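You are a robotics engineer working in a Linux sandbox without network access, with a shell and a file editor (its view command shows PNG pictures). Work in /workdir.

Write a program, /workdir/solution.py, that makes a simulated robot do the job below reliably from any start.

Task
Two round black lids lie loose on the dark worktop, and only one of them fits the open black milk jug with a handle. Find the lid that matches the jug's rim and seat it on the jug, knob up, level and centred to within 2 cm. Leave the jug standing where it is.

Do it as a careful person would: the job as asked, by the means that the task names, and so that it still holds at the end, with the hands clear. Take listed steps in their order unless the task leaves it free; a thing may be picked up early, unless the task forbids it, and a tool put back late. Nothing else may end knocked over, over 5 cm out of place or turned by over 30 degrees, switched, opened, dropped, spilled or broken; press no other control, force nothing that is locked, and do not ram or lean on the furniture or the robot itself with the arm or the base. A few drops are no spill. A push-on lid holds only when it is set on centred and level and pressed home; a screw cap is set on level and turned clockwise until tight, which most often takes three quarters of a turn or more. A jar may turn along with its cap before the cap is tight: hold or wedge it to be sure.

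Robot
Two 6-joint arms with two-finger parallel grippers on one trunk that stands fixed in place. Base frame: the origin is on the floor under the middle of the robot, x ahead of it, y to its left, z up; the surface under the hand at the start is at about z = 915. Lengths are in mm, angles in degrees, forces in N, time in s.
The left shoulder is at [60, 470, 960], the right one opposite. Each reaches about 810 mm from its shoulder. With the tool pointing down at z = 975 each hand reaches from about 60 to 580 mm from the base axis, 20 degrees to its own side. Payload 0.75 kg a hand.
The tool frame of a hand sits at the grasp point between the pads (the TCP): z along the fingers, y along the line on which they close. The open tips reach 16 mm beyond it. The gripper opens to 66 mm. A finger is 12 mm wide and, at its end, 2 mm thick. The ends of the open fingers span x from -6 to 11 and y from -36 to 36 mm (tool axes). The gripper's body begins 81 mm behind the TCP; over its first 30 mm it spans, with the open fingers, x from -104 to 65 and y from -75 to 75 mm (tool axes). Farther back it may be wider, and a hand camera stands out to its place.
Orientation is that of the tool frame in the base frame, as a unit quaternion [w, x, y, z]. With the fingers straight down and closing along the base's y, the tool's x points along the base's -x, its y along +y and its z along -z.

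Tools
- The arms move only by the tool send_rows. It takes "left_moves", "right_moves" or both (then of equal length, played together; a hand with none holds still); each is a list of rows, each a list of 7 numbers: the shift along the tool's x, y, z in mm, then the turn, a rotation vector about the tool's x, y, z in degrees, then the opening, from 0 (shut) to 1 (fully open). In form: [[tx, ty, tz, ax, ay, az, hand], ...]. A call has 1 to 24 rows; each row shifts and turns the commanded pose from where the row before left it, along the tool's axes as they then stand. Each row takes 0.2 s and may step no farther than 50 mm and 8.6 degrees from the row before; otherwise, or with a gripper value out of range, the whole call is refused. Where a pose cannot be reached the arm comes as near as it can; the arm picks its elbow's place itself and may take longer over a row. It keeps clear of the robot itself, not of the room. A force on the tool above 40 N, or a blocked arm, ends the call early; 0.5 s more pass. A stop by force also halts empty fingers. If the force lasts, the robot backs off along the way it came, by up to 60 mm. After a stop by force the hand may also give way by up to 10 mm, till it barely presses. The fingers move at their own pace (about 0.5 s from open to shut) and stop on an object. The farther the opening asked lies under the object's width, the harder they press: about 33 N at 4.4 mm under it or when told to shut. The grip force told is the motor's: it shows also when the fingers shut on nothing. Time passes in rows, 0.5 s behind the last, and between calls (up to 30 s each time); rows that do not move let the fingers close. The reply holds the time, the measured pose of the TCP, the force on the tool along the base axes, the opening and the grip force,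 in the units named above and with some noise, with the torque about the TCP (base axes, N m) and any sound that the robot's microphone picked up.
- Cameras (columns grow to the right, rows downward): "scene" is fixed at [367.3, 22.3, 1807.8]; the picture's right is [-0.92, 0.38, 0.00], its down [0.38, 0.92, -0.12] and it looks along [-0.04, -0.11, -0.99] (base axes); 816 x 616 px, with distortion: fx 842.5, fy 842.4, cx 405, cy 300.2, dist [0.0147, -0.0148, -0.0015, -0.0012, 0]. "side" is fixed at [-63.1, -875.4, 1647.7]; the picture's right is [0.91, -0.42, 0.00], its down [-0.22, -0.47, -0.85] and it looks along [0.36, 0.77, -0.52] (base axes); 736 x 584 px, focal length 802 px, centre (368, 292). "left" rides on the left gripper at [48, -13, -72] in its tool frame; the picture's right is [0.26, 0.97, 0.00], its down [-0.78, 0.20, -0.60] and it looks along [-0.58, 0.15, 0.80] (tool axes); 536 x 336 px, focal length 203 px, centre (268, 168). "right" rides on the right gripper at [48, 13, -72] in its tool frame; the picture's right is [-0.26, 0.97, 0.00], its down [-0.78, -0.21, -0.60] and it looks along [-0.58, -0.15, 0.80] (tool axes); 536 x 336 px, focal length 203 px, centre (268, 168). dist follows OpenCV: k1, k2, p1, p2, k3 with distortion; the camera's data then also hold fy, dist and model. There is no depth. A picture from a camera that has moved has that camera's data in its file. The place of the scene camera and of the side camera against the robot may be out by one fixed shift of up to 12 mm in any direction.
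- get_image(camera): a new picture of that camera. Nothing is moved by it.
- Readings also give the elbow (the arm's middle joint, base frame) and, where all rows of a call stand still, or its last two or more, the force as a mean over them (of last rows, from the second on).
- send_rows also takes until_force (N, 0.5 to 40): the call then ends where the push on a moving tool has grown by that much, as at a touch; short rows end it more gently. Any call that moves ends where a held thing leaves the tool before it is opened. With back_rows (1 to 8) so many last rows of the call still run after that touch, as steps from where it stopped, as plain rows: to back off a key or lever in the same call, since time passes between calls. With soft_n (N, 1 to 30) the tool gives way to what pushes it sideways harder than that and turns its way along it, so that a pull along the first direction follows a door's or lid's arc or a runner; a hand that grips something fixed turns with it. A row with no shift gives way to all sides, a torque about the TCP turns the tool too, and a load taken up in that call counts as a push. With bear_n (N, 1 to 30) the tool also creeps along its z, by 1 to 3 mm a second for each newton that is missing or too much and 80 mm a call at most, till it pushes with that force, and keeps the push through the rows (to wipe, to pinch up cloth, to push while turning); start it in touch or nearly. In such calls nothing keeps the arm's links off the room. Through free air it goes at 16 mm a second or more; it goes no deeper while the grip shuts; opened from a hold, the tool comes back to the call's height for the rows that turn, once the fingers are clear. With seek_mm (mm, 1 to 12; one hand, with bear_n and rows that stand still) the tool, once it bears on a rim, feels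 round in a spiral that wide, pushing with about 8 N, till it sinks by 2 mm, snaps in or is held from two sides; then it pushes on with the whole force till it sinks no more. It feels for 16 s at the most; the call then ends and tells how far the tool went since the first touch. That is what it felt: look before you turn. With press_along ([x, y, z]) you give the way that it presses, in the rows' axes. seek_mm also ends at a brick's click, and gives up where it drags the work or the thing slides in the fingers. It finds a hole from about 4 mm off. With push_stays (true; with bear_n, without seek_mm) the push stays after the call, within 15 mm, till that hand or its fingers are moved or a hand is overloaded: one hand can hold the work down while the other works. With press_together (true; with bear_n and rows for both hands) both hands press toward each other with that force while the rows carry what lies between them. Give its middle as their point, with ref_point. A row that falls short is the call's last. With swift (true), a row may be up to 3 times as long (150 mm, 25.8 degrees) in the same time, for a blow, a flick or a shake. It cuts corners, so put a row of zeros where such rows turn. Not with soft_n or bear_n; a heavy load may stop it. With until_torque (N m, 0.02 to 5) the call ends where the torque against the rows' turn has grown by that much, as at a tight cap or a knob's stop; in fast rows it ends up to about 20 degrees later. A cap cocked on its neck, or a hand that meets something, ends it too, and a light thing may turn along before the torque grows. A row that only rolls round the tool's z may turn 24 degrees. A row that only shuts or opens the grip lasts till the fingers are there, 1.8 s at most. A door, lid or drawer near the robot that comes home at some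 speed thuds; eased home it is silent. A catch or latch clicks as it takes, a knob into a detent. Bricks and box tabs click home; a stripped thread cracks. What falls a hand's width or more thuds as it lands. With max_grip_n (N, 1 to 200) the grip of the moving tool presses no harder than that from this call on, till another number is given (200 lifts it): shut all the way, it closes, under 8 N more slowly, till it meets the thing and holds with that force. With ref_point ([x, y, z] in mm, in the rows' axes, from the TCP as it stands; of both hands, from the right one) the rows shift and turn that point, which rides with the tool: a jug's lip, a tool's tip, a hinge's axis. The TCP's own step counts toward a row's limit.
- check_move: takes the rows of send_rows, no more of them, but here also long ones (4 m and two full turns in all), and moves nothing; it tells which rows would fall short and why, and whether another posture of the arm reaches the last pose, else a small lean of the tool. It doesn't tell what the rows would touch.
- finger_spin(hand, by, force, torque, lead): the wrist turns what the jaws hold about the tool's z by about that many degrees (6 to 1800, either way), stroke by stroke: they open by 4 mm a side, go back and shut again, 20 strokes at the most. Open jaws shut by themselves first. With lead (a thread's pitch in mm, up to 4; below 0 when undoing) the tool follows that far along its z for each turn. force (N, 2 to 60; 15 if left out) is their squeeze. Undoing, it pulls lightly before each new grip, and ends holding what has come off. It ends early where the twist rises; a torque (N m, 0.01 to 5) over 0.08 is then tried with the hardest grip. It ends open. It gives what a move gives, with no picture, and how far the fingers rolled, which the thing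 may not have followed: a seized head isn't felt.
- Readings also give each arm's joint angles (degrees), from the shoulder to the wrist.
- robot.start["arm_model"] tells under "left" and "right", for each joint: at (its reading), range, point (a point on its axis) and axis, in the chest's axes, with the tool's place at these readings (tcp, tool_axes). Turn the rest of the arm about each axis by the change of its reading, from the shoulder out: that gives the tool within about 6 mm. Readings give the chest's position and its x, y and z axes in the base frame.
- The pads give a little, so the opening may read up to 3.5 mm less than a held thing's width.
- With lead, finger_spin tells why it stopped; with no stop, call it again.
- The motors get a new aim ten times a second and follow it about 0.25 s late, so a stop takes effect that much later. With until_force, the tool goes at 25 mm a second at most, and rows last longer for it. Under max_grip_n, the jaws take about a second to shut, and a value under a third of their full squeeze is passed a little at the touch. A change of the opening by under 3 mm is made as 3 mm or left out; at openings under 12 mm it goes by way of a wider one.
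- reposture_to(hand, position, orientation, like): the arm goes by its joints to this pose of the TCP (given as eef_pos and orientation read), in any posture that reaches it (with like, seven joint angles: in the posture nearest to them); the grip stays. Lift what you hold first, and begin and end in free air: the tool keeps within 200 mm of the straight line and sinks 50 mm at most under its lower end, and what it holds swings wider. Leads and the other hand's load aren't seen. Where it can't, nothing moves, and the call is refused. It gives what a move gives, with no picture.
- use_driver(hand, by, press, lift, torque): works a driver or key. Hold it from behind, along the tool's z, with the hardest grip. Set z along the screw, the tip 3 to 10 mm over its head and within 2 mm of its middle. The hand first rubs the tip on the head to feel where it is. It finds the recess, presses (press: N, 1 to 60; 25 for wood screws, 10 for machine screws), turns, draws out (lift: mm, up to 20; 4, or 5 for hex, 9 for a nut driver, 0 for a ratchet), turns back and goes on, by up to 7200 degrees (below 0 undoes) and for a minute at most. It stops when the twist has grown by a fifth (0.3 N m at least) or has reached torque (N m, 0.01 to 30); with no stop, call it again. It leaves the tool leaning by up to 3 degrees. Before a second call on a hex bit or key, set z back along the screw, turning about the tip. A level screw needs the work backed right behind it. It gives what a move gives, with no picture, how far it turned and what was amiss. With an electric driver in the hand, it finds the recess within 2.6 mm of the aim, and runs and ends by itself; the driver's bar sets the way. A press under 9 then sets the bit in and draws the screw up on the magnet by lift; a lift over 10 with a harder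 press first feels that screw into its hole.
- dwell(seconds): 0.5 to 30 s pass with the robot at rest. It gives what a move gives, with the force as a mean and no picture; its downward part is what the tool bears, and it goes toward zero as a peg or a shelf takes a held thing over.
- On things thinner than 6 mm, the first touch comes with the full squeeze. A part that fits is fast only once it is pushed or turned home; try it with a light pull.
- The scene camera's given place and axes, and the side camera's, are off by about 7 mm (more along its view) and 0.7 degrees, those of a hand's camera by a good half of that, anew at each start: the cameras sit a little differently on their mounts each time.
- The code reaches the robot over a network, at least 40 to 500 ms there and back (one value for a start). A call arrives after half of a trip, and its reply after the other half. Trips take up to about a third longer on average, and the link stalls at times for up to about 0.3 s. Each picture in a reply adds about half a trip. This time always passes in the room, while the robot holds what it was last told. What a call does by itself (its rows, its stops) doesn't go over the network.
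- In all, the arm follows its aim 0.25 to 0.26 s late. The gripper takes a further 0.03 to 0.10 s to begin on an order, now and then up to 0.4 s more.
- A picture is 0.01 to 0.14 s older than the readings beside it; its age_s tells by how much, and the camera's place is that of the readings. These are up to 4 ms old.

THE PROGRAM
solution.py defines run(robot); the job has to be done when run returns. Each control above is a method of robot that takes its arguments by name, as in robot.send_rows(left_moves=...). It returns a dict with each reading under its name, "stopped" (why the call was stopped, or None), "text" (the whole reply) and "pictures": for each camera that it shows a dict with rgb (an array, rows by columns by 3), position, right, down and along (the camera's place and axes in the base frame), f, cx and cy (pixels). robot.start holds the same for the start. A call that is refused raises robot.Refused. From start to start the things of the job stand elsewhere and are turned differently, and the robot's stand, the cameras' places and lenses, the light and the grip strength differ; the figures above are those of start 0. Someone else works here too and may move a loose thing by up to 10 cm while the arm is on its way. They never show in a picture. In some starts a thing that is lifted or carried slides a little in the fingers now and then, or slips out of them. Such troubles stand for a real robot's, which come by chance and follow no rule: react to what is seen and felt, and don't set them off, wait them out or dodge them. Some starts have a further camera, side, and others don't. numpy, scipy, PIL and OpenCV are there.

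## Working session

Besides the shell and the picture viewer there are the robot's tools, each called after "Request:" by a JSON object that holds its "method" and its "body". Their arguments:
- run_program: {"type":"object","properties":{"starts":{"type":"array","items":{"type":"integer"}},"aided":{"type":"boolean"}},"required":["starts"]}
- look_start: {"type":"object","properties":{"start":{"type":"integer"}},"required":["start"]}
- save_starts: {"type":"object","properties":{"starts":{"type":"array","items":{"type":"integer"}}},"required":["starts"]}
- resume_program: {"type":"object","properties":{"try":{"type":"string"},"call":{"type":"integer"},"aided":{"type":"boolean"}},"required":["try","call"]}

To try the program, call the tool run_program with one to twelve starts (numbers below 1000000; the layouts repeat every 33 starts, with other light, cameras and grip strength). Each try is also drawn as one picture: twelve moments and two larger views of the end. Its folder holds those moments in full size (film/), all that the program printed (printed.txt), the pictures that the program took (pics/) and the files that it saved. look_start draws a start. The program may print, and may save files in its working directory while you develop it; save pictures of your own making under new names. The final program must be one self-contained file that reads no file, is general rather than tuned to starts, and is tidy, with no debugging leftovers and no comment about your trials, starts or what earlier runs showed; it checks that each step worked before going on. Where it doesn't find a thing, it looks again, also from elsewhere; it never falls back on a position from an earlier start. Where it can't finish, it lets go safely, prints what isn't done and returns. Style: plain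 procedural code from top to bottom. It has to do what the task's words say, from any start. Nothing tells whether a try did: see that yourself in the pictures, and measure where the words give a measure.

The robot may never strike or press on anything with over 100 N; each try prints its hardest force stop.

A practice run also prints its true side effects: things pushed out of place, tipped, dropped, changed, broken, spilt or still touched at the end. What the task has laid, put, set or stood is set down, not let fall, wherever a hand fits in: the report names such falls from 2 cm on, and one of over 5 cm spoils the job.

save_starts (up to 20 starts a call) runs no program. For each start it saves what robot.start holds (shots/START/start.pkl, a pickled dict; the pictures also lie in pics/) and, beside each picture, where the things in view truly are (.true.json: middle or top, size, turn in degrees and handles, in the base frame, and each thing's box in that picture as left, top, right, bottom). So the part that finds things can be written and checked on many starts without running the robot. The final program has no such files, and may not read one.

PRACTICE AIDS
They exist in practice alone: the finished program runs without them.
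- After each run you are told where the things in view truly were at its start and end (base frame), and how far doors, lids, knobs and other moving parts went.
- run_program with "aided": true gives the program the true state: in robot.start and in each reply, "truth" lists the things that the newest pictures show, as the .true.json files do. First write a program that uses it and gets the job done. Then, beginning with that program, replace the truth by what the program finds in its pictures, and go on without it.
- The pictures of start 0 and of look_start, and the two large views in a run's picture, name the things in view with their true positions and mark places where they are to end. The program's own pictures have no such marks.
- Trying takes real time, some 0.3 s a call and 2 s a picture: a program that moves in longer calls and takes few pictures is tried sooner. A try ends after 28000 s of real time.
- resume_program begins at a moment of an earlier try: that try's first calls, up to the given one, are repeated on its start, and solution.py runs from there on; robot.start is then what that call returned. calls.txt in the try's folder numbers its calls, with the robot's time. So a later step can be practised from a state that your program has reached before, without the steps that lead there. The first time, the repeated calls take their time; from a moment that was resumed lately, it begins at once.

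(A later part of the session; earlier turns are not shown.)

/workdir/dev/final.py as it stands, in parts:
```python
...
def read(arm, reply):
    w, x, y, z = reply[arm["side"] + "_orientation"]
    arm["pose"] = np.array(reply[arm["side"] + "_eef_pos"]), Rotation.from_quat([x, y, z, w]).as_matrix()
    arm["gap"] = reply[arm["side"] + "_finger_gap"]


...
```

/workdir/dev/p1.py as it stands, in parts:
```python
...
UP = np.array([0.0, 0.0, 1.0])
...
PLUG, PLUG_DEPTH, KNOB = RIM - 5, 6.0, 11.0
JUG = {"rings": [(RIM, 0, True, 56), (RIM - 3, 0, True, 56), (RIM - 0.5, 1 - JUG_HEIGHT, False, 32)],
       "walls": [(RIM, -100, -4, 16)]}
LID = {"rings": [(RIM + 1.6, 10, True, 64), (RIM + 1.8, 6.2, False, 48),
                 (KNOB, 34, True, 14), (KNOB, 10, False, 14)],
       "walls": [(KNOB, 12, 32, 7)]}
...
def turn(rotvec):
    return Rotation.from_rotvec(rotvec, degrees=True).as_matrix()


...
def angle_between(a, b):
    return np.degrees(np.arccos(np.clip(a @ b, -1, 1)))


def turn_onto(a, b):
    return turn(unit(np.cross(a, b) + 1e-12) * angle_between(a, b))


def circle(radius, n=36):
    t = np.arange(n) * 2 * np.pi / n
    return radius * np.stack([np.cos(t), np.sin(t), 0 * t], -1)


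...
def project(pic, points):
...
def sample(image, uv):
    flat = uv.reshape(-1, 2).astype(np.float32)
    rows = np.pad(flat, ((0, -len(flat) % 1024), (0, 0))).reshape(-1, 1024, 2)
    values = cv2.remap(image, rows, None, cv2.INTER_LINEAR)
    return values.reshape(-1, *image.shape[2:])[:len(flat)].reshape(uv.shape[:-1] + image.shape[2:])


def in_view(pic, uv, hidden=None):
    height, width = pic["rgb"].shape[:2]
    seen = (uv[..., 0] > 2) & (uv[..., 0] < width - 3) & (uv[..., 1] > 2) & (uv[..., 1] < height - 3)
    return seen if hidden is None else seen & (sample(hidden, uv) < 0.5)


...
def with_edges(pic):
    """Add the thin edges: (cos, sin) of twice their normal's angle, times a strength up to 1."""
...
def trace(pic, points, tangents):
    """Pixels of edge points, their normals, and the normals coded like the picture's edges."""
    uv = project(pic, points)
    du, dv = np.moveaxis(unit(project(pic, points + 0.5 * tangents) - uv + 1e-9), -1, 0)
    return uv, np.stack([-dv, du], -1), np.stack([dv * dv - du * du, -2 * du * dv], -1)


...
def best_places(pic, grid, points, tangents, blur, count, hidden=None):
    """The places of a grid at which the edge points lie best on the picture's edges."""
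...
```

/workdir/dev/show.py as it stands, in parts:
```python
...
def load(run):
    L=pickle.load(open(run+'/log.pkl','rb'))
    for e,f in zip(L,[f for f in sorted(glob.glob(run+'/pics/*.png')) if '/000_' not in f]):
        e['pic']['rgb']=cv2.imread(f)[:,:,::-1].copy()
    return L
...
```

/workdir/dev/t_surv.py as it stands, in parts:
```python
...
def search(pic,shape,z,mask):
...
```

View /tmp/a.png

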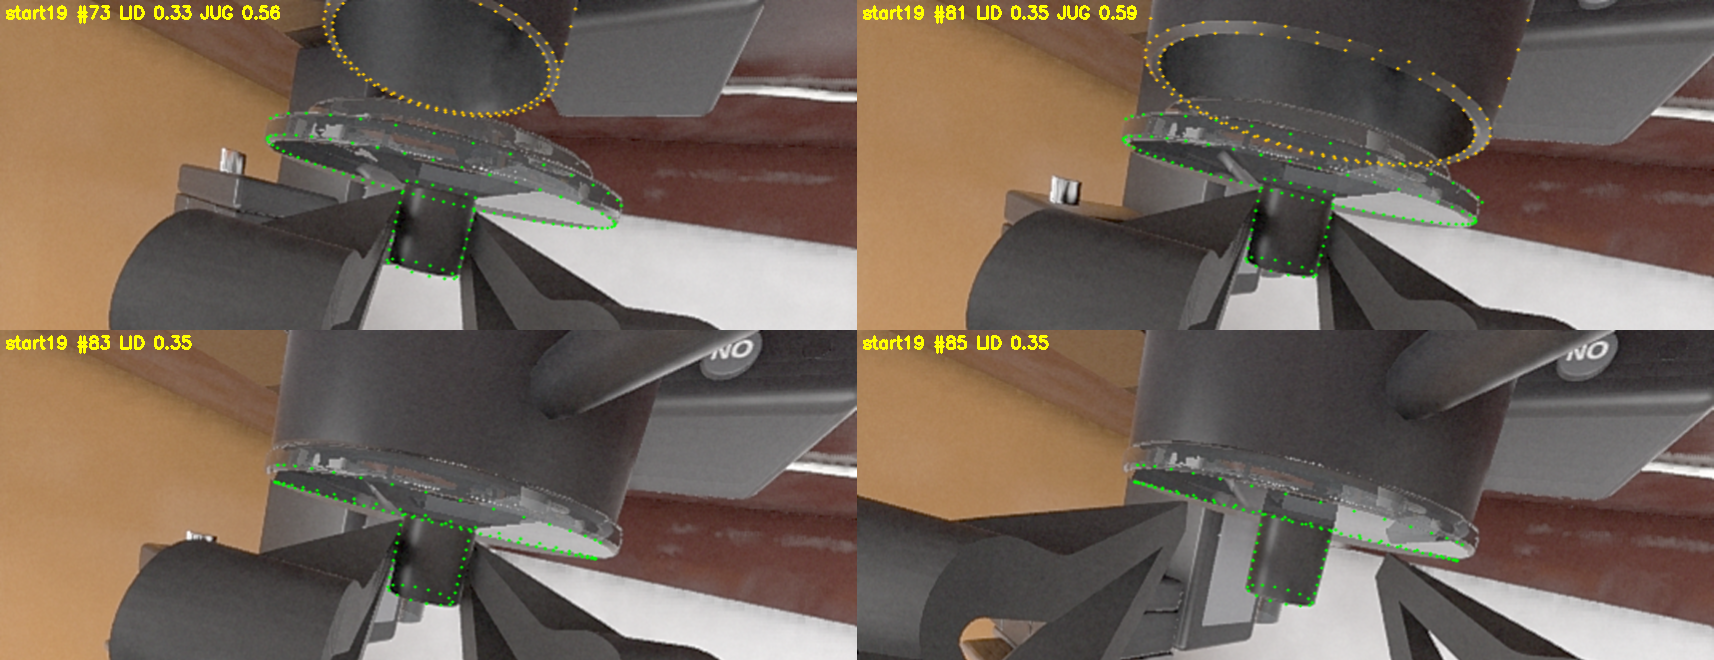

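```bash
cd /workdir; cat > dev/zoom.py <<'E'
import sys
sys.path.insert(0,'dev')
from show import *
ims=[]
for a in sys.argv[1:]:
    run,ns=a.split(':'); L=load('runs/'+run)
    for e in L:
        if str(e['n']) in ns.split(','):
            im=(255*(e['pic']['rgb'][:,:,::-1]/255.)**.55).astype(np.uint8)[::-1,::-1]
            ims.append(cv2.resize(im[336-200:336-10,118:418],None,fx=3,fy=3,interpolation=cv2.INTER_CUBIC))
cv2.imwrite('/tmp/a.png',np.vstack([np.hstack(ims[j:j+2]) for j in range(0,len(ims),2)]))
E
python3 dev/zoom.py 010_start19:81,83 010_start1:58 010_start46:43; grep -c . runs/*/log.txt; for r in runs/0*/; do [ -f $r/log.txt ] && echo $r $(grep -c "  held" $r/log.txt); done
```

```text
runs/009_start13/log.txt:117
runs/009_start24/log.txt:82
runs/010_start1/log.txt:209
runs/010_start18/log.txt:328
runs/010_start19/log.txt:671
runs/010_start23/log.txt:74
runs/010_start3/log.txt:119
runs/010_start46/log.txt:282
runs/010_start48/log.txt:82
runs/010_start6/log.txt:421
runs/009_start13/ 10
runs/009_start24/ 5
runs/010_start1/ 12
runs/010_start18/ 35
runs/010_start19/ 27
runs/010_start23/ 6
runs/010_start3/ 8
runs/010_start46/ 23
runs/010_start48/ 6
runs/010_start6/ 6
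```

View /tmp/a.png

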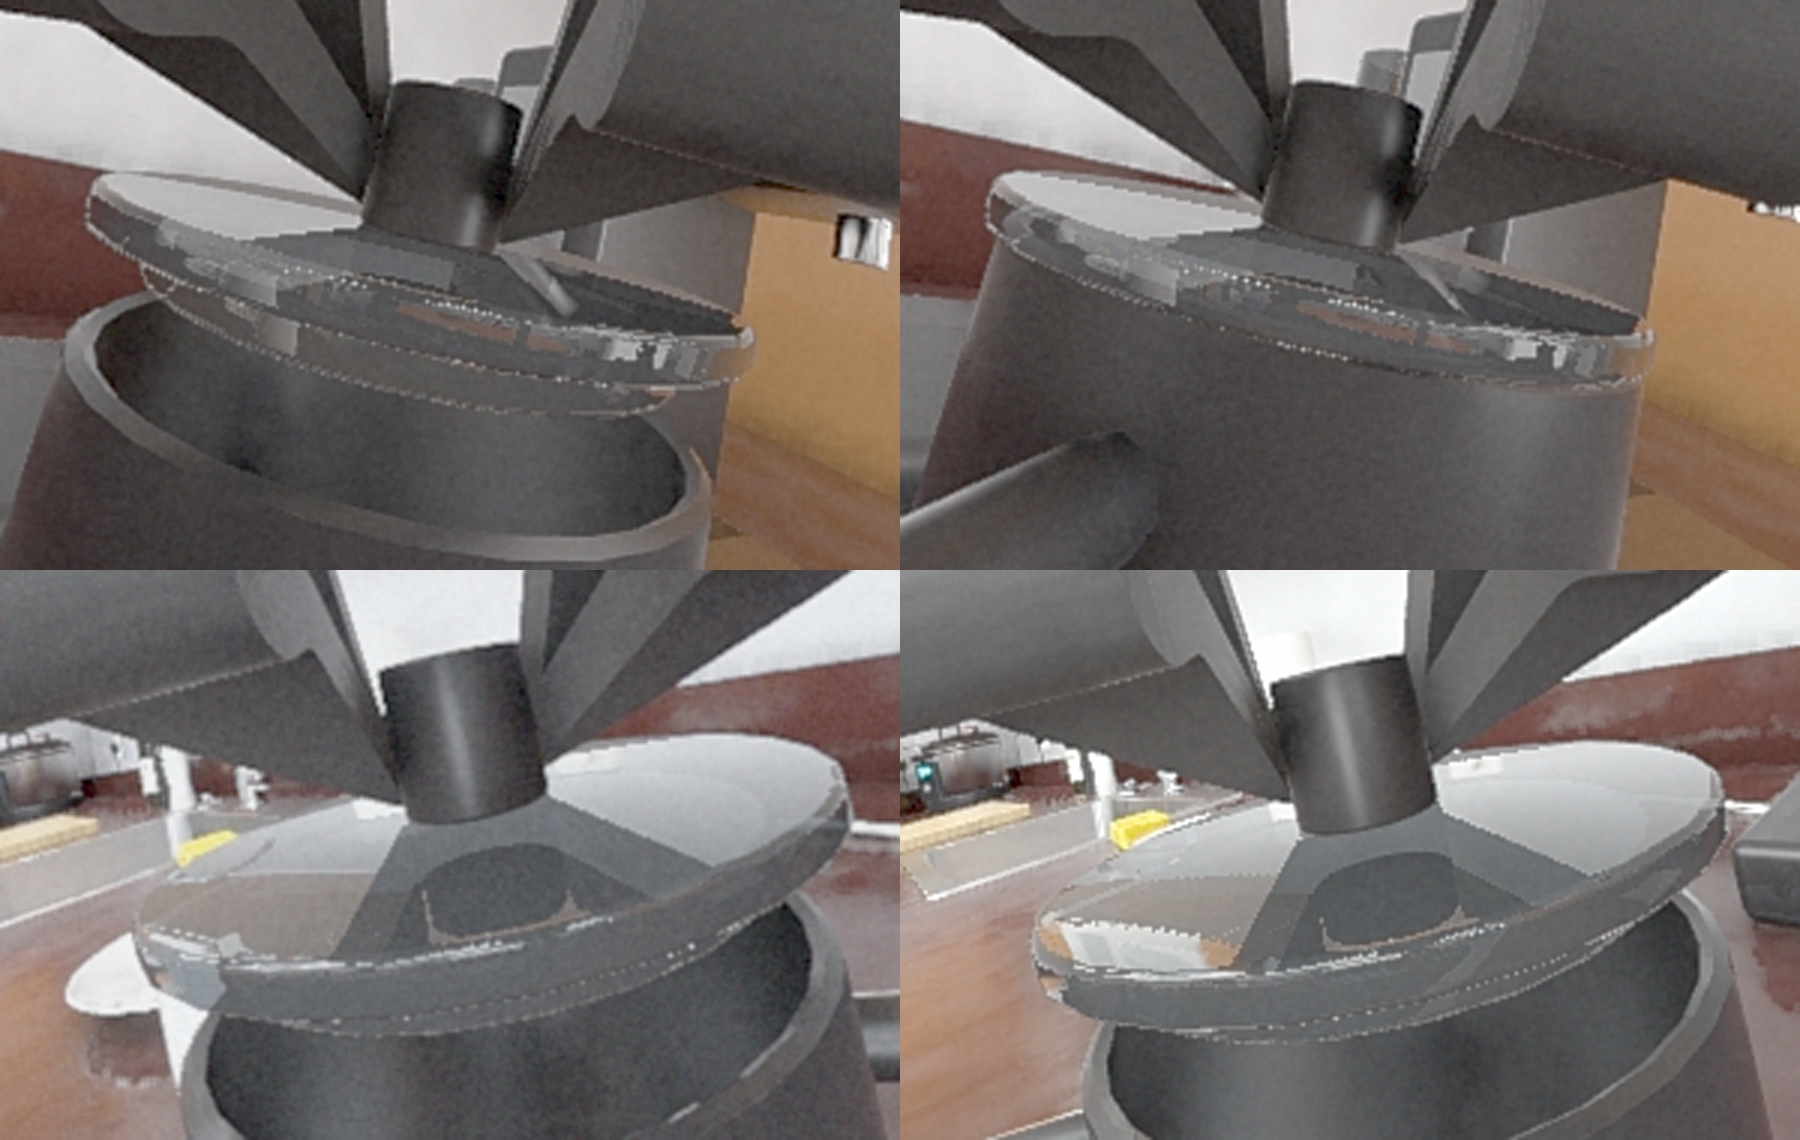

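```bash
cd /workdir; cat > dev/ds.py <<'E'
"""dataset of held-lid pictures, in the tool frame"""
import sys,re,glob,pickle,ast
sys.path.insert(0,'/workdir/dev')
from show import *
def mount(side):
    s=pickle.load(open('/workdir/shots/0/start.pkl','rb')); w,x,y,z=s[side+'_orientation']; R=Rotation.from_quat([x,y,z,w]).as_matrix(); p=np.array(s[side+'_eef_pos']); c=s['pictures'][side]
    return R.T@(np.array(c['position'])-p), R.T@np.stack([c['right'],c['down'],c['along']],1)
def vec(s): return np.array([float(x) for x in s.split()])
def build(runs):
    D=[]
    for run in runs:
        L=load(run); txt=open(run+'/log.txt').read().split('\n')
        me=dict(zip(('left','right'),[vec(re.search(r'\[(.*)\]',l)[1]) for l in txt[:2]]))
        gaps={}; g=None
        for l in txt:
            m=re.match(r'\s+#(\d+) .*gap ([\d.]+)',l)
            if m: gaps[int(m[1])]=float(m[2])
        picks={int(m[1]):vec(m[2]) for m in (re.match(r'picked (\d+) .*held \[(.*)\]',l) for l in txt) if m}
        heldn=set(); last=None
        for l in txt:
            m=re.match(r'\s+fit (\d+)',l)
            if m: last=int(m[1])
            if l.startswith('   held'): heldn.add(last)
        rim=None; pre=None
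        for e in L:
            if e['cam']=='scene' or not e['fits']: continue
            mp,mR=mount(e['cam']); pic=e['pic']
            R=np.stack([pic['right'],pic['down'],pic['along']],1)@mR.T; p=pic['position']-R@(mp-me[e['cam']])
            J=[f for s,f in e['fits'] if s=='JUG']; Ls=[f for s,f in e['fits'] if s=='LID']
            if e['n'] not in heldn:
                rim=None
                if Ls: pre=R.T@Ls[0]['axis']
                continue
            if J and J[0]['score']>.4: rim=J[0]
            k=max(k for k in picks if k<e['n']); gap=gaps[max(k for k in gaps if k<e['n'])]
            tp=dict(pic,position=R.T@(pic['position']-p),**{k_:R.T@pic[k_] for k_ in('right','down','along')})
            best=max(Ls,key=lambda f:f['score']); t=e['truth']; gt=None; tl=t.get('frother lid'); tj=t.get('frother jug')
            if rim is not None and tl and tj:
                a=np.radians(tj['yaw']); jc=np.r_[np.array(tj['centre'][:2])-21*np.array([np.cos(a),np.sin(a)]),1025]
                gt=R.T@(rim['centre']+turn_onto(UP,rim['axis'])@(np.array(tl['centre'])-17*UP-jc)-p)
            D.append(dict(run=run.split('/')[-1],n=e['n'],pic=tp,gap=gap,pick=k,held0=(picks[k],pre),old=(R.T@(best['centre']-p),R.T@best['axis'],best['score']),gt=gt,
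                          rim=None if rim is None else (R.T@(rim['centre']-p),R.T@rim['axis']),fresh=bool(J),tl=tl,tj=tj,p=p,R=R))
    return D
if __name__=='__main__':
    D=build(sorted(r for r in glob.glob('/workdir/runs/0*') if glob.glob(r+'/log.txt'))); pickle.dump(D,open('/tmp/ds.pkl','wb')); print(len(D))
    np.set_printoptions(precision=1,suppress=True,linewidth=200)
    for d in D: print(d['run'][4:],d['n'],d['gap'],d['old'][0],f"{np.degrees(np.arctan2(d['old'][1][0],d['old'][1][2]))+180:.1f} {d['old'][2]:.2f}",'err',None if d['gt'] is None else d['old'][0]-d['gt'],d['tl'] and (d['tl']['centre'][2],d['tl']['tilt']))
E
python3 dev/ds.py
```

```text
138
start13 20 20.4 [22.1 -1.  21.4] 54.8 0.46 err None (962.0, 4)
start13 24 20.4 [22.3 -1.  21.1] 55.1 0.39 err [-0.2 -0.7 -2.6] (1073.0, 8)
start13 37 20.6 [22.3 -0.9 21.3] 54.9 0.40 err [-0.5 -0.2 -1.1] (1048.0, 1)
start13 45 20.6 [22.4 -0.8 21.3] 55.2 0.38 err [ 0.3 -0.1 -0.9] (1050.0, 1)
start13 47 20.6 [22.2 -0.7 21.5] 54.9 0.44 err [ 0.  -1.2 -0.7] (1042.0, 1)
start13 59 20.6 [22.2 -0.9 21.5] 54.9 0.40 err [ 0.4  0.2 -0.4] (1051.0, 0)
start13 61 20.6 [22.  -0.8 21.7] 54.7 0.42 err [ 0.  -1.  -0.6] (1041.0, 2)
start13 67 20.6 [22.1 -0.9 21.6] 55.0 0.37 err [ 0.3 -0.1 -0.5] (1053.0, 0)
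start13 69 20.6 [22.  -0.7 21.7] 54.4 0.44 err [-0.4 -2.4 -0.1] (1037.0, 1)
start13 71 65.3 [21.8  0.4 20.8] 53.1 0.42 err [-0.2 -2.1 -0.8] (1036.0, 0)
start24 23 20.8 [19.   0.4 20.1] 55.3 0.40 err None (963.0, 2)
start24 27 20.5 [19.1  0.3 20.4] 55.9 0.35 err [-0.4 -0.8 -1.4] (1077.0, 2)
start24 32 20.5 [19.4  0.5 20. ] 55.6 0.36 err [ 0.7 -0.9 -0.8] (1053.0, 1)
start24 34 20.5 [19.2  0.4 19.9] 56.2 0.36 err [-0.3 -1.   0.2] (1038.0, 1)
start24 36 65.9 [19.7  1.2 21.7] 55.3 0.37 err [-1.  -0.7  1.2] (1036.0, 0)
start1 38 20.5 [19.6 -0.2 19.1] 54.9 0.41 err None (964.0, 3)
start1 43 20.5 [20.4 -0.1 19.2] 55.9 0.33 err [-0.2 -1.3 -1.9] (1078.0, 4)
start1 45 20.5 [20.2 -0.1 19.7] 55.6 0.29 err [-0.1  0.7 -0.4] (1048.0, 1)
start1 58 20.5 [19.9 -0.2 20.1] 55.6 0.32 err [-0.4 -0.  -0.5] (1053.0, 0)
start1 67 20.5 [24.6 -0.1 22.9] 54.9 0.36 err [-0.6  0.9 -1.1] (1045.0, 0)
start1 98 20.5 [21.6 -0.2 20.6] 55.0 0.37 err None (962.0, 3)
start1 103 20.5 [21.7 -0.5 21.4] 55.5 0.32 err [-1.6 -1.7  0.5] (1080.0, 4)
start1 109 20.5 [25.3 -0.2 23.5] 57.6 0.36 err [-0.   0.2  0.4] (1045.0, 1)
start1 118 20.5 [25.4 -0.2 23.6] 57.8 0.34 err [-1.   0.3 -0.9] (1051.0, 0)
start1 121 20.5 [25.5 -0.1 23.4] 58.6 0.32 err [ 0.2  0.7 -1. ] (1053.0, 0)
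start1 123 20.5 [24.9 -0.5 24.5] 57.1 0.36 err [-0.8 -0.1  0.5] (1037.0, 1)
start1 125 65.9 [23.3 -0.3 23.6] 56.4 0.33 err [-1.4 -0.4  0.4] (1036.0, 0)
start18 25 20.7 [22.5 -0.9 16.6] 62.0 0.39 err None (960.0, 3)
start18 29 20.5 [23.1 -1.  17.4] 63.9 0.37 err [ 0.1 -0.5  0.5] (1083.0, 3)
start18 34 20.5 [19.2 -1.  23.5] 66.4 0.42 err [-4.4  0.   8.1] (1055.0, 2)
start18 39 20.5 [19.1 -0.8 23.5] 66.4 0.44 err [-4.8 -0.   8.2] (1050.0, 5)
start18 49 20.5 [19.1 -0.8 23.4] 66.4 0.43 err [-4.3  0.5  8.1] (1054.0, 4)
start18 53 20.5 [19.1 -0.9 23.5] 66.4 0.44 err [-4.5  0.2  8.2] (1051.0, 5)
start18 55 20.5 [21.9 -1.6 17.1] 65.8 0.45 err [-1.8 -0.7  1.6] (1042.0, 0)
start18 60 20.5 [21.4 -1.8 18.3] 65.8 0.46 err [-2.  -0.6  2.8] (1050.0, 1)
start18 64 20.5 [20.8 -1.7 20. ] 66.1 0.47 err [-3.5  0.4  4.4] (1052.0, 1)
start18 73 20.2 [24.  -1.7 20.7] 68.0 0.47 err [-2.9 -0.1  4. ] (1048.0, 0)
start18 85 20.2 [24.2 -1.8 20.6] 68.3 0.48 err [-2.4 -0.1  4.3] (1051.0, 2)
start18 87 20.2 [27.1 -0.7 16.8] 68.8 0.46 err [1.2 0.4 0.2] (1043.0, 1)
start18 93 20.2 [25.5 -1.4 19.2] 69.6 0.44 err [-1.6 -0.2  2.9] (1052.0, 2)
start18 106 20.2 [25.4 -1.4 19.4] 69.5 0.43 err [-1.5 -0.6  4. ] (1050.0, 3)
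start18 112 20.2 [25.3 -1.4 19.5] 69.5 0.42 err [-1.3 -0.6  3.7] (1053.0, 3)
start18 114 20.2 [25.3 -1.4 19.6] 69.5 0.43 err [-1.3 -0.3  3.7] (1049.0, 3)
start18 119 20.2 [25.2 -1.5 19.6] 69.5 0.43 err [-1.9 -0.3  4.4] (1053.0, 3)
start18 121 20.2 [22.1 -2.1 22.4] 66.9 0.40 err [-4.8 -1.4  7.2] (1042.0, 0)
start18 125 20.2 [21.6 -0.3 23.3] 67.0 0.42 err [-5.2  0.5  6.8] (1051.0, 2)
start18 127 20.2 [24.2 -1.2 16.9] 66.9 0.40 err [-2.4 -0.2  0.2] (1049.0, 2)
start18 131 20.2 [21.5 -2.4 23.3] 66.4 0.41 err [-4.6 -1.3  7.2] (1053.0, 2)
start18 136 20.2 [22.4 -2.  21.7] 67.0 0.38 err [-3.9 -0.6  5.5] (1050.0, 3)
start18 142 20.2 [21.3 -2.3 23.7] 66.9 0.40 err [-5.4 -0.6  7.7] (1051.0, 2)
start18 153 20.2 [21.7 -2.3 23.1] 66.7 0.42 err [-4.8 -0.6  7. ] (1052.0, 2)
start18 155 20.2 [18.9 -4.4 27.1] 66.0 0.39 err [-8.  -3.7 10.8] (1041.0, 3)
start18 167 20.2 [18.8 -1.1 27. ] 65.9 0.38 err [-7.8  0.7 10.6] (1051.0, 4)
start18 172 20.2 [19.1 -1.3 26.5] 66.0 0.38 err [-7.4  0.1  9.5] (1049.0, 4)
start18 185 20.2 [18.8 -0.8 27. ] 65.8 0.40 err [-7.5  0.2 10.4] (1047.0, 4)
start18 190 20.2 [22.9 -1.4 17.9] 66.3 0.39 err [-3.   0.3  1.3] (1051.0, 4)
start18 194 20.2 [18.8 -1.2 27. ] 66.3 0.39 err [-7.6  0.4 11.2] (1051.0, 3)
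start18 199 20.2 [29.9 -1.2 19. ] 69.6 0.40 err [-0.5  0.2  0.7] (1047.0, 3)
start18 204 20.2 [31.1 -0.8 17.8] 71.1 0.45 err [0.5 1.1 0.7] (1053.0, 1)
start18 208 20.2 [31.1 -0.7 17.6] 71.1 0.42 err [0.2 0.7 0.6] (1053.0, 2)
start18 210 20.2 [30.8 -1.  18.1] 71.2 0.47 err [ 0.3 -0.5  1.6] (1037.0, 1)
start18 212 66.0 [28.9 -1.2 20.4] 70.5 0.60 err [-1.9 -0.7  3.2] (1036.0, 0)
start19 23 20.5 [19.2  0.4 19.5] 54.6 0.42 err None (960.0, 4)
start19 69 20.2 [21.8  2.4 17.2] 62.1 0.32 err None (961.0, 2)
start19 73 20.2 [22.3  2.1 15.9] 62.9 0.33 err [-0.3  0.4 -0.2] (1083.0, 1)
start19 81 20.2 [23.3  2.1 15.3] 64.0 0.35 err [ 0.9 -0.3  0. ] (1052.0, 1)
start19 83 20.2 [19.6  1.8 20.8] 66.8 0.35 err [-3.4  0.1  4.5] (1036.0, 1)
start19 85 66.0 [20.1  2.7 20.1] 67.3 0.35 err [-2.8  0.7  3.7] (1036.0, 0)
start19 124 20.2 [32.6  0.3  7.6] 72.4 0.33 err None (962.0, 3)
start19 128 20.2 [21.7  1.6 15.5] 61.9 0.34 err None (1087.0, 1)
start19 161 20.5 [21.3  1.4 15.6] 61.0 0.33 err None (964.0, 3)
start19 166 20.5 [20.9  2.2 16.7] 61.8 0.33 err [-1.7 -0.1  1.5] (1083.0, 1)
start19 208 20.2 [21.4  2.5 15.5] 61.7 0.32 err None (961.0, 3)
start19 212 20.2 [22.9  1.7 15. ] 64.2 0.34 err [ 0.  -0.5 -0.2] (1086.0, 1)
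start19 225 20.2 [20.1  2.1 19.1] 67.1 0.39 err [-2.8  0.3  4.6] (1051.0, 3)
start19 238 20.2 [20.2  2.2 18.8] 67.2 0.36 err [-2.6  0.4  5.8] (1050.0, 5)
start19 251 20.2 [20.   2.3 19.4] 67.1 0.37 err [-3.1  0.2  6.2] (1053.0, 5)
start19 253 20.2 [21.4  5.5 15.5] 67.3 0.39 err [-1.4  3.   2. ] (1042.0, 1)
start19 264 20.2 [20.   2.6 18.7] 67.4 0.41 err [-3.7  0.8  4.4] (1052.0, 0)
start19 268 20.2 [20.7  2.4 17.3] 67.2 0.40 err [-2.8  0.6  3.6] (1052.0, 1)
start19 275 20.2 [20.4  2.6 17.8] 67.3 0.42 err [-2.4  1.2  4.3] (1053.0, 1)
start19 280 20.2 [20.6  2.3 17.5] 67.1 0.40 err [-2.9  0.9  3.9] (1051.0, 0)
start19 282 20.2 [11.9  0.9 29.2] 65.8 0.32 err [-11.8  -0.8  14.9] (1040.0, 3)
start19 286 20.2 [11.3  3.6 29.6] 65.7 0.35 err [-11.1   1.2  15.3] (1047.0, 5)
start19 321 20.2 [21.2  2.3 15.7] 61.2 0.32 err None (962.0, 2)
start19 325 20.2 [21.9  2.  15.2] 62.3 0.32 err [-0.9 -0.1 -0.5] (1086.0, 1)
start19 367 20.2 [23.8  2.6 16.7] 61.2 0.31 err None (963.0, 3)
start19 371 20.2 [24.2  1.7 15.9] 62.0 0.35 err [-0.9 -0.3 -1. ] (1078.0, 1)
start19 382 20.0 [24.3  1.8 16.1] 61.8 0.33 err [-0.8 -0.3 -0.3] (1053.0, 1)
start23 22 20.2 [21.9 -1.  18. ] 58.0 0.36 err None (958.0, 3)
start23 27 20.5 [21.4 -1.2 19.3] 58.3 0.33 err [-0.6 -0.6 -0.6] (1078.0, 5)
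start23 32 20.5 [21.5 -1.2 18.7] 58.5 0.36 err [-0.9  0.3 -0.1] (1051.0, 1)
start23 36 20.5 [21.5 -1.  18.3] 58.9 0.36 err [-1.   0.3 -1.4] (1051.0, 1)
start23 38 20.5 [21.6 -0.9 18.2] 58.5 0.40 err [-0.6  1.6 -1.9] (1038.0, 2)
start23 40 65.9 [20.3 -1.8 16.4] 56.3 0.40 err [-1.7  1.5 -1. ] (1036.0, 0)
start3 39 20.3 [19.4  1.9 19.3] 55.0 0.40 err None (958.0, 2)
start3 45 20.6 [19.9  2.4 19.8] 56.2 0.33 err [-1.1 -0.1  0.2] (1087.0, 1)
start3 58 20.6 [20.   2.  18.6] 56.1 0.33 err [-0.2 -0.4  0.3] (1049.0, 1)
start3 61 20.6 [19.9  1.9 18.7] 56.1 0.32 err [-1.  -0.3 -0. ] (1054.0, 1)
start3 63 20.6 [19.4  2.2 19.2] 55.5 0.38 err [-1.3 -0.4  0.3] (1041.0, 0)
start3 66 20.6 [19.9  2.  18.5] 55.8 0.35 err [-0.7 -0.4 -1.2] (1053.0, 0)
start3 68 20.6 [19.5  2.1 19.2] 55.2 0.35 err [-1.4  0.5 -1.2] (1037.0, 2)
start3 70 66.1 [20.6  1.7 20.7] 54.5 0.37 err [-1.4  1.5  0.6] (1036.0, 0)
start46 22 20.4 [22.4 -0.8 20. ] 55.3 0.40 err None (960.0, 3)
start46 26 20.4 [22.2 -1.3 20.1] 55.4 0.37 err [-0.4 -0.  -4.6] (1073.0, 8)
start46 39 20.4 [22.6 -0.8 19.2] 55.6 0.39 err [ 0.  -0.1 -1.5] (1046.0, 2)
start46 43 20.4 [16.   9.3 21.6] 65.1 0.32 err [-7.5 10.1  0.9] (1052.0, 0)
start46 48 20.4 [22.5 -1.1 19. ] 59.5 0.37 err [-1.4  0.2  1.3] (1045.0, 5)
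start46 52 20.4 [20.4 -2.7 24. ] 63.2 0.33 err [-3.  -1.7  4.1] (1052.0, 1)
start46 60 20.4 [21.1 -1.5 22.7] 63.0 0.31 err [-3.1 -0.6  4.4] (1052.0, 4)
start46 69 20.4 [20.6 -2.6 24. ] 63.0 0.30 err [-4.2 -1.2  6.2] (1051.0, 3)
start46 78 20.4 [21.1 -1.4 22.6] 63.0 0.30 err [-3.1  0.3  4.4] (1052.0, 4)
start46 87 20.4 [21.  -2.3 23.5] 63.0 0.32 err [-2.6 -0.7  5. ] (1051.0, 3)
start46 89 20.4 [25.  -0.9 17.1] 64.3 0.34 err [ 1.8 -0.7 -1.5] (1042.0, 1)
start46 102 20.4 [20.8 -2.9 23.1] 66.3 0.35 err [-3.4 -1.9  5.5] (1052.0, 2)
start46 107 20.4 [21.4 -2.  22.3] 67.3 0.39 err [-3.7  0.3  5.3] (1050.0, 4)
start46 109 20.4 [21.2 -0.6 22.6] 67.3 0.36 err [-4.2  0.8  6.1] (1052.0, 4)
start46 111 20.4 [21.2 -1.5 22.8] 67.1 0.34 err [-3.2 -0.5  5.9] (1051.0, 5)
start46 124 20.4 [20.2 -3.  24.6] 67.2 0.34 err [-4.5 -1.4  7.5] (1053.0, 5)
start46 137 20.4 [21.3 -1.3 22.6] 66.9 0.34 err [-3.  -0.3  6. ] (1048.0, 4)
start46 147 20.4 [21.3 -1.6 22.5] 67.2 0.34 err [-3.2 -0.4  5.7] (1053.0, 4)
start46 149 20.4 [21.3 -1.4 22.6] 67.1 0.34 err [-3.3  0.4  5.9] (1053.0, 4)
start46 151 20.4 [24.6 -0.7 17.1] 68.6 0.47 err [ 0.9 -0.7  0.2] (1042.0, 1)
start46 158 20.4 [24.5 -0.9 17. ] 68.7 0.43 err [-0.1 -0.6  0.7] (1053.0, 1)
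start46 160 20.4 [24.7 -1.2 17.3] 68.8 0.43 err [-0.1 -3.2  1. ] (1037.0, 1)
start46 162 65.9 [23.7  0.4 18.1] 68.3 0.50 err [-0.7 -2.4  1.5] (1036.0, 0)
start48 23 20.4 [20.1  1.5 17.9] 55.0 0.29 err None (961.0, 3)
start48 27 20.4 [20.7  1.1 17.1] 56.2 0.31 err [-0.2 -0.9 -2.4] (1080.0, 2)
start48 30 20.4 [20.5  1.  17.2] 56.0 0.32 err [-0.4 -0.4 -1.4] (1051.0, 1)
start48 35 20.4 [20.7  1.1 17.1] 56.5 0.35 err [-0.1 -0.5 -2. ] (1053.0, 0)
start48 37 20.4 [20.8  1.1 17.1] 55.8 0.35 err [-0.9 -0.  -1.1] (1037.0, 1)
start48 39 65.9 [22.3  2.4 16.3] 55.8 0.38 err [-1.3 -0.5 -1. ] (1036.0, 0)
start6 60 20.6 [20.9 -1.4 18.2] 54.9 0.39 err None (964.0, 4)
start6 97 20.4 [17.3  0.6 19.1] 54.7 0.35 err None (961.0, 2)
start6 133 20.4 [16.8  0.4 20.5] 54.3 0.38 err None (961.0, 2)
start6 165 20.4 [21.2  0.5 22. ] 55.2 0.37 err None (965.0, 2)
start6 197 20.4 [20.4  0.6 19.9] 54.9 0.38 err None (964.0, 2)
start6 203 20.4 [25.3  0.7 22.4] 55.9 0.41 err None (1067.0, 4)
```

```bash
cd /workdir; cat > dev/t_held.py <<'E'
import sys,pickle,time
sys.path.insert(0,'/workdir/dev')
exec(open('/workdir/dev/p1.py').read())
np.set_printoptions(precision=1,suppress=True,linewidth=200)
D=pickle.load(open('/tmp/ds.pkl','rb'))
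for d in D: d['pic']=with_edges(d['pic'])
_outline=outline
def outline(shape,centre,axis,eye):
    P,T=_outline(shape,centre,axis,eye)
    if 'brim' in shape:
        r,h=shape['brim']; e=eye-centre; z=P@axis
        X=P+(e-P)*((h-z)/(e@axis-z))[:,None]
        keep=(z>h-.5)|(np.linalg.norm(X-h*axis,axis=1)>r+.5)|(e@axis<h)
        P,T=P[keep],T[keep]
    return P,T
def refine(pic, shape, centre, axis, hidden=None, lean=5.0, lift=50.0, widths=(3, 2.5, 2, 1.5, 1.2, 1, 1, 0.8, 0.8), free=50.):
    first_centre, first_axis = centre, axis
    steps = np.arange(-6, 6.01, 0.5)
    for width in widths:
        points, tangents = outline(shape, centre, axis, pic["position"])
        uv, normals, codes = trace(pic, centre + points, tangents)
        seen = in_view(pic, uv, hidden)
        if seen.sum() < 20:
            return {"centre": centre, "axis": axis, "score": 0.0}
        points, uv, normals, codes = points[seen], uv[seen], normals[seen], codes[seen]
        # share
        d2=((uv[:,None]-uv)**2).sum(-1); share=1/(np.exp(-d2/(2*SIG**2))*np.clip(codes@codes.T,0,1)).sum(1) if SIG else np.ones(len(uv))
        edges = sample(pic["edges"], uv[:, None] + steps[:, None] * normals[:, None])
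        strength = np.linalg.norm(edges, axis=-1)
        agreement = np.clip((edges * codes[:, None]).sum(-1) / (strength + 1e-6), 0, 1) ** 4
        pull = 0.5 * strength * agreement * np.exp(-steps ** 2 / (2 * width ** 2))
        support = pull.sum(1)
        offset, weight = pull @ steps / (support + 1e-6), share*support / (support + 0.25)
        motions = list(np.eye(3)) + [np.radians(np.cross(k, points)) for k in np.eye(3)[:2]]
        J = np.stack([((project(pic, centre + points + 0.2 * m) - uv) * normals).sum(1) / 0.2 for m in motions], 1)
        prior = (2 * width / np.array([free, free, lift, lean, lean])) ** 2
        drift = np.r_[centre - first_centre, np.degrees(np.cross(first_axis, axis))[:2]]
        step = 1.3 * np.linalg.solve(J.T @ (weight[:, None] * J) + np.diag(prior), J.T @ (weight * offset) - prior * drift)
        centre, axis = centre + step[:3], turn([*step[3:], 0]) @ axis
    return {"centre": centre, "axis": axis, "score": (share*np.minimum(support, 1)).sum() / (len(support) + 10), "sum":(share*np.minimum(support, 1)).sum(),'n':len(support)}
def base(d):
    pic=d['pic'];R=d['R'];p=d['p']
    return dict(pic,position=p+R@pic['position'],**{k:R@pic[k] for k in('right','down','along')})
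M0=LID
M1={"rings": [(46.4, 10, True, 56), (46.8, 6.3, False, 80), (39.8,.2,False,80),(KNOB, 34, True, 14), (KNOB, 10, False, 20)],
    "walls": [(KNOB, 12, 32, 8),(47,6.6,9.4,4),(40,.7,5,4)],'brim':(47,6)}
def ang(a): return (np.degrees(np.arctan2(a[0],a[2]))+180)%360
def held(d,M,c0,a0,key='sum'):
    pic=base(d);R=d['R'];p=d['p'];fits=[]
    for deg in (0,-4,4,-8,8,12,16):
        S=turn(deg*R[:,1]); ax=S@R@a0; c=p+S@R@c0
        fore=np.cross(R[:,1],ax)
        grid=c+np.arange(-6,6.1,1)[:,None,None,None]*fore+np.arange(-14,6.1,1)[:,None,None]*ax+np.arange(-2,2.1,1)[:,None]*R[:,1]
        P,T=outline(M,c,ax,pic['position'])
        for pl in [c]+list(best_places(pic,grid,P,T,1.2,2)):
            fits.append(refine(pic,M,pl,ax,lean=2,widths=(2,1.5,1.2,1,1,.8,.8)))
    f=max(fits,key=lambda f:f[key])
    return R.T@(f['centre']-p),R.T@f['axis'],f,fits
if __name__=='__main__':
  for name,M,SIG,key in (('M0',M0,0,'score'),('M0 share',M0,2,'sum'),('M1',M1,0,'sum'),('M1 share',M1,2,'sum'),('M1 share3',M1,3.5,'sum')):
    E=[];t=time.time()
    for d in D[::2]:
        if d['gt'] is None or d['gap']>30: continue
        c,a,f,_=held(d,M,d['held0'][0],d['held0'][1] if 0 else turn([0,0,0])@[x for x in D if x['run']==d['run'] and x['pick']==d['pick']][0]['old'][1],key)
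        E.append(c-d['gt'])
    E=np.array(E);n=np.linalg.norm(E,axis=1)
    print(name,len(E),'median',np.median(E,0),'norm pct',np.percentile(n,[50,75,90,100]),'>3.5:',(n>3.5).sum(),f'{(time.time()-t)/len(E):.2f}s')
E
OMP_NUM_THREADS=1 python3 dev/t_held.py
```

```text
M0 52 median [-0.9 -0.1  0.4] norm pct [2.1 3.9 5.7 9.5] >3.5: 15 0.36s
M0 share 52 median [-0.5 -0.  -0. ] norm pct [1.7 3.1 8.  9.8] >3.5: 13 0.38s
M1 52 median [-0.9  0.1 -0.2] norm pct [1.7 2.8 4.5 6.6] >3.5: 9 0.53s
M1 share 52 median [-1.   0.1 -0.1] norm pct [2.  2.6 4.1 5.2] >3.5: 7 0.56s
M1 share3 52 median [-1.   0.1 -0.4] norm pct [1.9 2.6 3.3 5.1] >3.5: 5 0.55s
```

```bash
cd /workdir; cat > dev/t_held2.py <<'E'
exec(open('/workdir/dev/t_held.py').read().split("if __name__")[0])
SIG=3.5; ims=[]; F=[]
for d in D:
    a0=[x for x in D if x['run']==d['run'] and x['pick']==d['pick']][0]['old'][1]
    if d['run'].endswith('19') and d['pick']<125 and d['n']>120: a0=turn([0,6,0])@np.array([-.82,0,-.57])
    c,a,f,fits=held(d,M1,d['held0'][0],a0)
    e=None if d['gt'] is None else c-d['gt']
    other=max([g['sum'] for g in fits if np.linalg.norm(g['centre']-f['centre'])>2.5]+[0])
    tilt='' if d['rim'] is None else f"tilt {angle_between(a,d['rim'][1]):.1f}/{d['tl']['tilt']}"
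    F.append(f)
    print(d['run'][9:],d['n'],int(d['gap']),c,f"{ang(a):.1f} {f['sum']:.0f}/{f['n']} next {other:.0f}",e,tilt,'*' if e is not None and np.linalg.norm(e)>3 else '')
    if e is not None and np.linalg.norm(e)>3.4 and len(ims)<8:
        pic=base(d);k=2.5; im=cv2.resize((255*(pic['rgb'][:,:,::-1]/255.)**.6).astype(np.uint8),None,fx=k,fy=k,interpolation=cv2.INTER_CUBIC)
        for sh,g,col in ((M1,f,(0,255,0)),(JUG,{'centre':d['p']+d['R']@d['rim'][0],'axis':d['R']@d['rim'][1]},(0,200,255))):
            for u,v in (project(pic,g['centre']+outline(sh,g['centre'],g['axis'],pic['position'])[0])+.5)*k-.5: cv2.circle(im,(int(u*16),int(v*16)),16,col,-1,cv2.LINE_AA,4)
        im=im[:450,250:1100].copy();cv2.putText(im,f"{d['run']} {d['n']}",(5,18),0,.55,(0,255,255),2);ims.append(im)
pickle.dump(F,open('/tmp/F.pkl','wb'))
if len(ims)%2: ims.append(ims[0]*0)
cv2.imwrite('/tmp/a.png',np.vstack([np.hstack(ims[j:j+2]) for j in range(0,len(ims),2)]))
E
OMP_NUM_THREADS=1 python3 dev/t_held2.py > /tmp/o.txt; awk 'NR%3==0 || /\*/' /tmp/o.txt
```

```text
13 37 20 [21.9 -0.9 21.4] 54.9 44/144 next 36 [-0.9 -0.2 -0.9] tilt 0.0/1 
13 59 20 [22.4 -0.8 21.2] 55.7 42/146 next 33 [ 0.6  0.2 -0.7] tilt 0.0/0 
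13 69 20 [21.9 -0.8 21.8] 54.2 46/142 next 29 [-0.5 -2.5 -0.1] tilt 0.0/1 
24 27 20 [19.3  0.4 19.6] 56.2 44/146 next 32 [-0.2 -0.8 -2.3] tilt 3.1/2 
24 36 65 [20.2  1.1 20.9] 55.0 39/140 next 27 [-0.6 -0.9  0.5] tilt 1.2/0 
1 45 20 [20.  -0.1 19.7] 55.6 41/148 next 27 [-0.3  0.8 -0.4] tilt 0.0/1 
1 98 20 [21.2 -0.2 20.7] 55.3 41/144 next 29 None  
1 118 20 [25.3 -0.1 23.2] 58.0 43/146 next 24 [-1.1  0.4 -1.3] tilt 0.0/0 
1 125 65 [21.8 -0.6 25.6] 58.1 34/152 next 33 [-3.  -0.6  2.3] tilt 0.3/0 *
18 34 20 [22.  -1.5 18.2] 61.6 46/162 next 35 [-1.5 -0.5  2.8] tilt 2.0/2 *
18 49 20 [21.4 -1.4 19.4] 61.1 44/162 next 39 [-2.1 -0.   4.1] tilt 4.1/4 *
18 53 20 [22.1 -0.9 17.7] 61.6 45/162 next 38 [-1.5  0.2  2.3] tilt 5.3/5 
18 55 20 [21.2 -2.1 19.8] 64.7 37/166 next 36 [-2.6 -1.2  4.3] tilt 0.0/0 *
18 64 20 [23.6  0.  13.8] 65.9 42/168 next 37 [-0.7  2.  -1.8] tilt 0.0/1 
18 85 20 [25.6 -1.5 19.2] 66.1 45/166 next 42 [-0.9  0.2  2.9] tilt 1.4/2 *
18 87 20 [26.8 -0.9 17.8] 68.7 45/168 next 33 [0.9 0.2 1.1] tilt 0.0/1 
18 106 20 [24.8  0.9 19.7] 65.6 42/166 next 41 [-2.   1.7  4.3] tilt 3.5/3 *
18 112 20 [25.  -1.2 19.3] 65.5 48/166 next 38 [-1.6 -0.4  3.6] tilt 3.4/3 *
18 114 20 [24.9 -1.2 19.6] 65.6 45/166 next 41 [-1.6 -0.1  3.7] tilt 3.1/3 *
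18 119 20 [24.9 -1.3 19.4] 65.5 48/166 next 43 [-2.2 -0.1  4.2] tilt 3.4/3 *
18 121 20 [24.8 -0.5 15.7] 66.8 39/168 next 37 [-2.1  0.1  0.5] tilt 1.4/0 
18 131 20 [24.8 -0.8 15.4] 66.4 42/168 next 36 [-1.3  0.3 -0.7] tilt 0.0/2 
18 153 20 [24.8 -0.7 15.5] 66.4 40/168 next 34 [-1.7  0.9 -0.6] tilt 0.0/2 
18 155 20 [24.4 -0.2 14.4] 65.9 37/168 next 33 [-2.5  0.5 -1.9] tilt 0.0/3 *
18 167 20 [24.1 -0.7 15.1] 65.7 36/168 next 35 [-2.5  1.1 -1.3] tilt 0.0/4 *
18 172 20 [24.3 -0.6 14.8] 65.8 36/168 next 33 [-2.2  0.8 -2.2] tilt 0.0/4 *
18 190 20 [24.2 -0.2 14. ] 65.9 34/168 next 33 [-1.8  1.5 -2.6] tilt 0.0/4 *
18 194 20 [23.8 -0.8 15.2] 65.6 37/168 next 33 [-2.6  0.8 -0.6] tilt 0.0/3 
18 204 20 [29.1 -1.3 20.5] 68.1 47/166 next 41 [-1.4  0.6  3.3] tilt 1.1/1 *
18 208 20 [29.3 -1.3 20.2] 68.1 45/166 next 42 [-1.6  0.1  3.2] tilt 3.2/2 *
18 212 66 [29.2 -1.1 19.9] 70.5 41/168 next 32 [-1.6 -0.7  2.6] tilt 0.0/0 *
19 23 20 [19.   0.4 19.4] 54.4 45/146 next 29 None  
19 81 20 [23.5  1.2 15.3] 64.3 39/164 next 36 [ 1.1 -1.2 -0. ] tilt 1.3/1 
19 124 20 [21.2  2.  15.8] 60.7 46/160 next 40 None  
19 166 20 [21.2  1.9 16.4] 61.1 42/160 next 36 [-1.3 -0.5  1.2] tilt 1.1/1 
19 225 20 [21.5  2.3 16.3] 61.3 42/160 next 30 [-1.3  0.5  1.7] tilt 3.7/3 
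19 238 20 [21.5  2.4 15.9] 61.8 42/162 next 29 [-1.3  0.5  2.8] tilt 5.5/5 *
19 253 20 [21.2  2.4 17.2] 66.3 41/168 next 32 [-1.6 -0.   3.6] tilt 0.0/1 *
19 264 20 [21.4  2.5 16.4] 66.3 39/168 next 29 [-2.3  0.7  2.1] tilt 1.9/0 *
19 268 20 [21.5  2.3 16.2] 66.4 36/168 next 30 [-2.1  0.5  2.5] tilt 1.3/1 *
19 275 20 [21.5  2.4 16.2] 66.3 37/168 next 30 [-1.4  1.   2.8] tilt 0.8/1 *
19 280 20 [21.5  2.4 16.3] 66.3 37/168 next 29 [-2.1  0.9  2.7] tilt 1.8/0 *
19 282 20 [19.6  2.6 13.3] 64.9 35/168 next 32 [-4.1  0.9 -1. ] tilt 2.7/3 *
19 286 20 [21.5  2.5 10.7] 61.7 32/158 next 29 [-0.9  0.1 -3.6] tilt 4.2/5 *
19 367 20 [23.7  2.4 16.6] 61.0 47/158 next 37 None  
23 22 20 [21.6 -1.  18.3] 58.2 47/154 next 33 None  
23 36 20 [21.7 -1.1 18.2] 58.2 46/154 next 33 [-0.8  0.2 -1.5] tilt 0.0/1 
3 39 20 [19.4  2.  18.9] 55.1 50/154 next 37 None  
3 61 20 [19.9  2.  18.5] 55.7 36/154 next 33 [-1.  -0.2 -0.2] tilt 1.8/1 
3 68 20 [19.7  1.9 18.7] 55.3 36/154 next 32 [-1.1  0.3 -1.7] tilt 1.4/2 
3 70 66 [17.8  2.4 24.9] 55.3 33/154 next 32 [-4.1  2.2  4.8] tilt 2.0/0 *
46 26 20 [22.2 -1.1 19.8] 55.4 44/146 next 28 [-0.4  0.2 -4.9] tilt 6.9/8 *
46 48 20 [22.9 -0.9 18.4] 58.8 42/152 next 30 [-1.1  0.3  0.7] tilt 4.8/5 
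46 69 20 [22.8 -0.9 18.2] 58.7 40/152 next 30 [-2.   0.5  0.4] tilt 3.6/3 
46 89 20 [24.4 -1.  18.5] 64.0 41/160 next 40 [ 1.2 -0.9 -0.1] tilt 1.8/1 
46 109 20 [23.5 -0.8 17.2] 62.5 41/158 next 28 [-1.9  0.5  0.7] tilt 4.7/4 
46 137 20 [24.3 -1.2 19. ] 63.9 41/162 next 31 [ 0.  -0.2  2.4] tilt 2.9/4 
46 151 20 [24.6 -1.  17.7] 68.4 42/168 next 36 [ 0.9 -1.1  0.8] tilt 0.0/1 
46 162 65 [24.7  0.4 17.1] 67.6 36/164 next 29 [ 0.4 -2.5  0.5] tilt 0.0/0 
48 30 20 [20.3  1.  17.2] 55.2 40/150 next 30 [-0.6 -0.5 -1.4] tilt 1.9/1 
48 39 65 [22.7  2.2 15.9] 55.1 40/148 next 28 [-1.  -0.7 -1.4] tilt 1.4/0 
6 133 20 [16.4  0.8 20.7] 54.2 39/146 next 31 None  
6 203 20 [25.2  0.7 22.3] 55.9 46/132 next 26 None  
```

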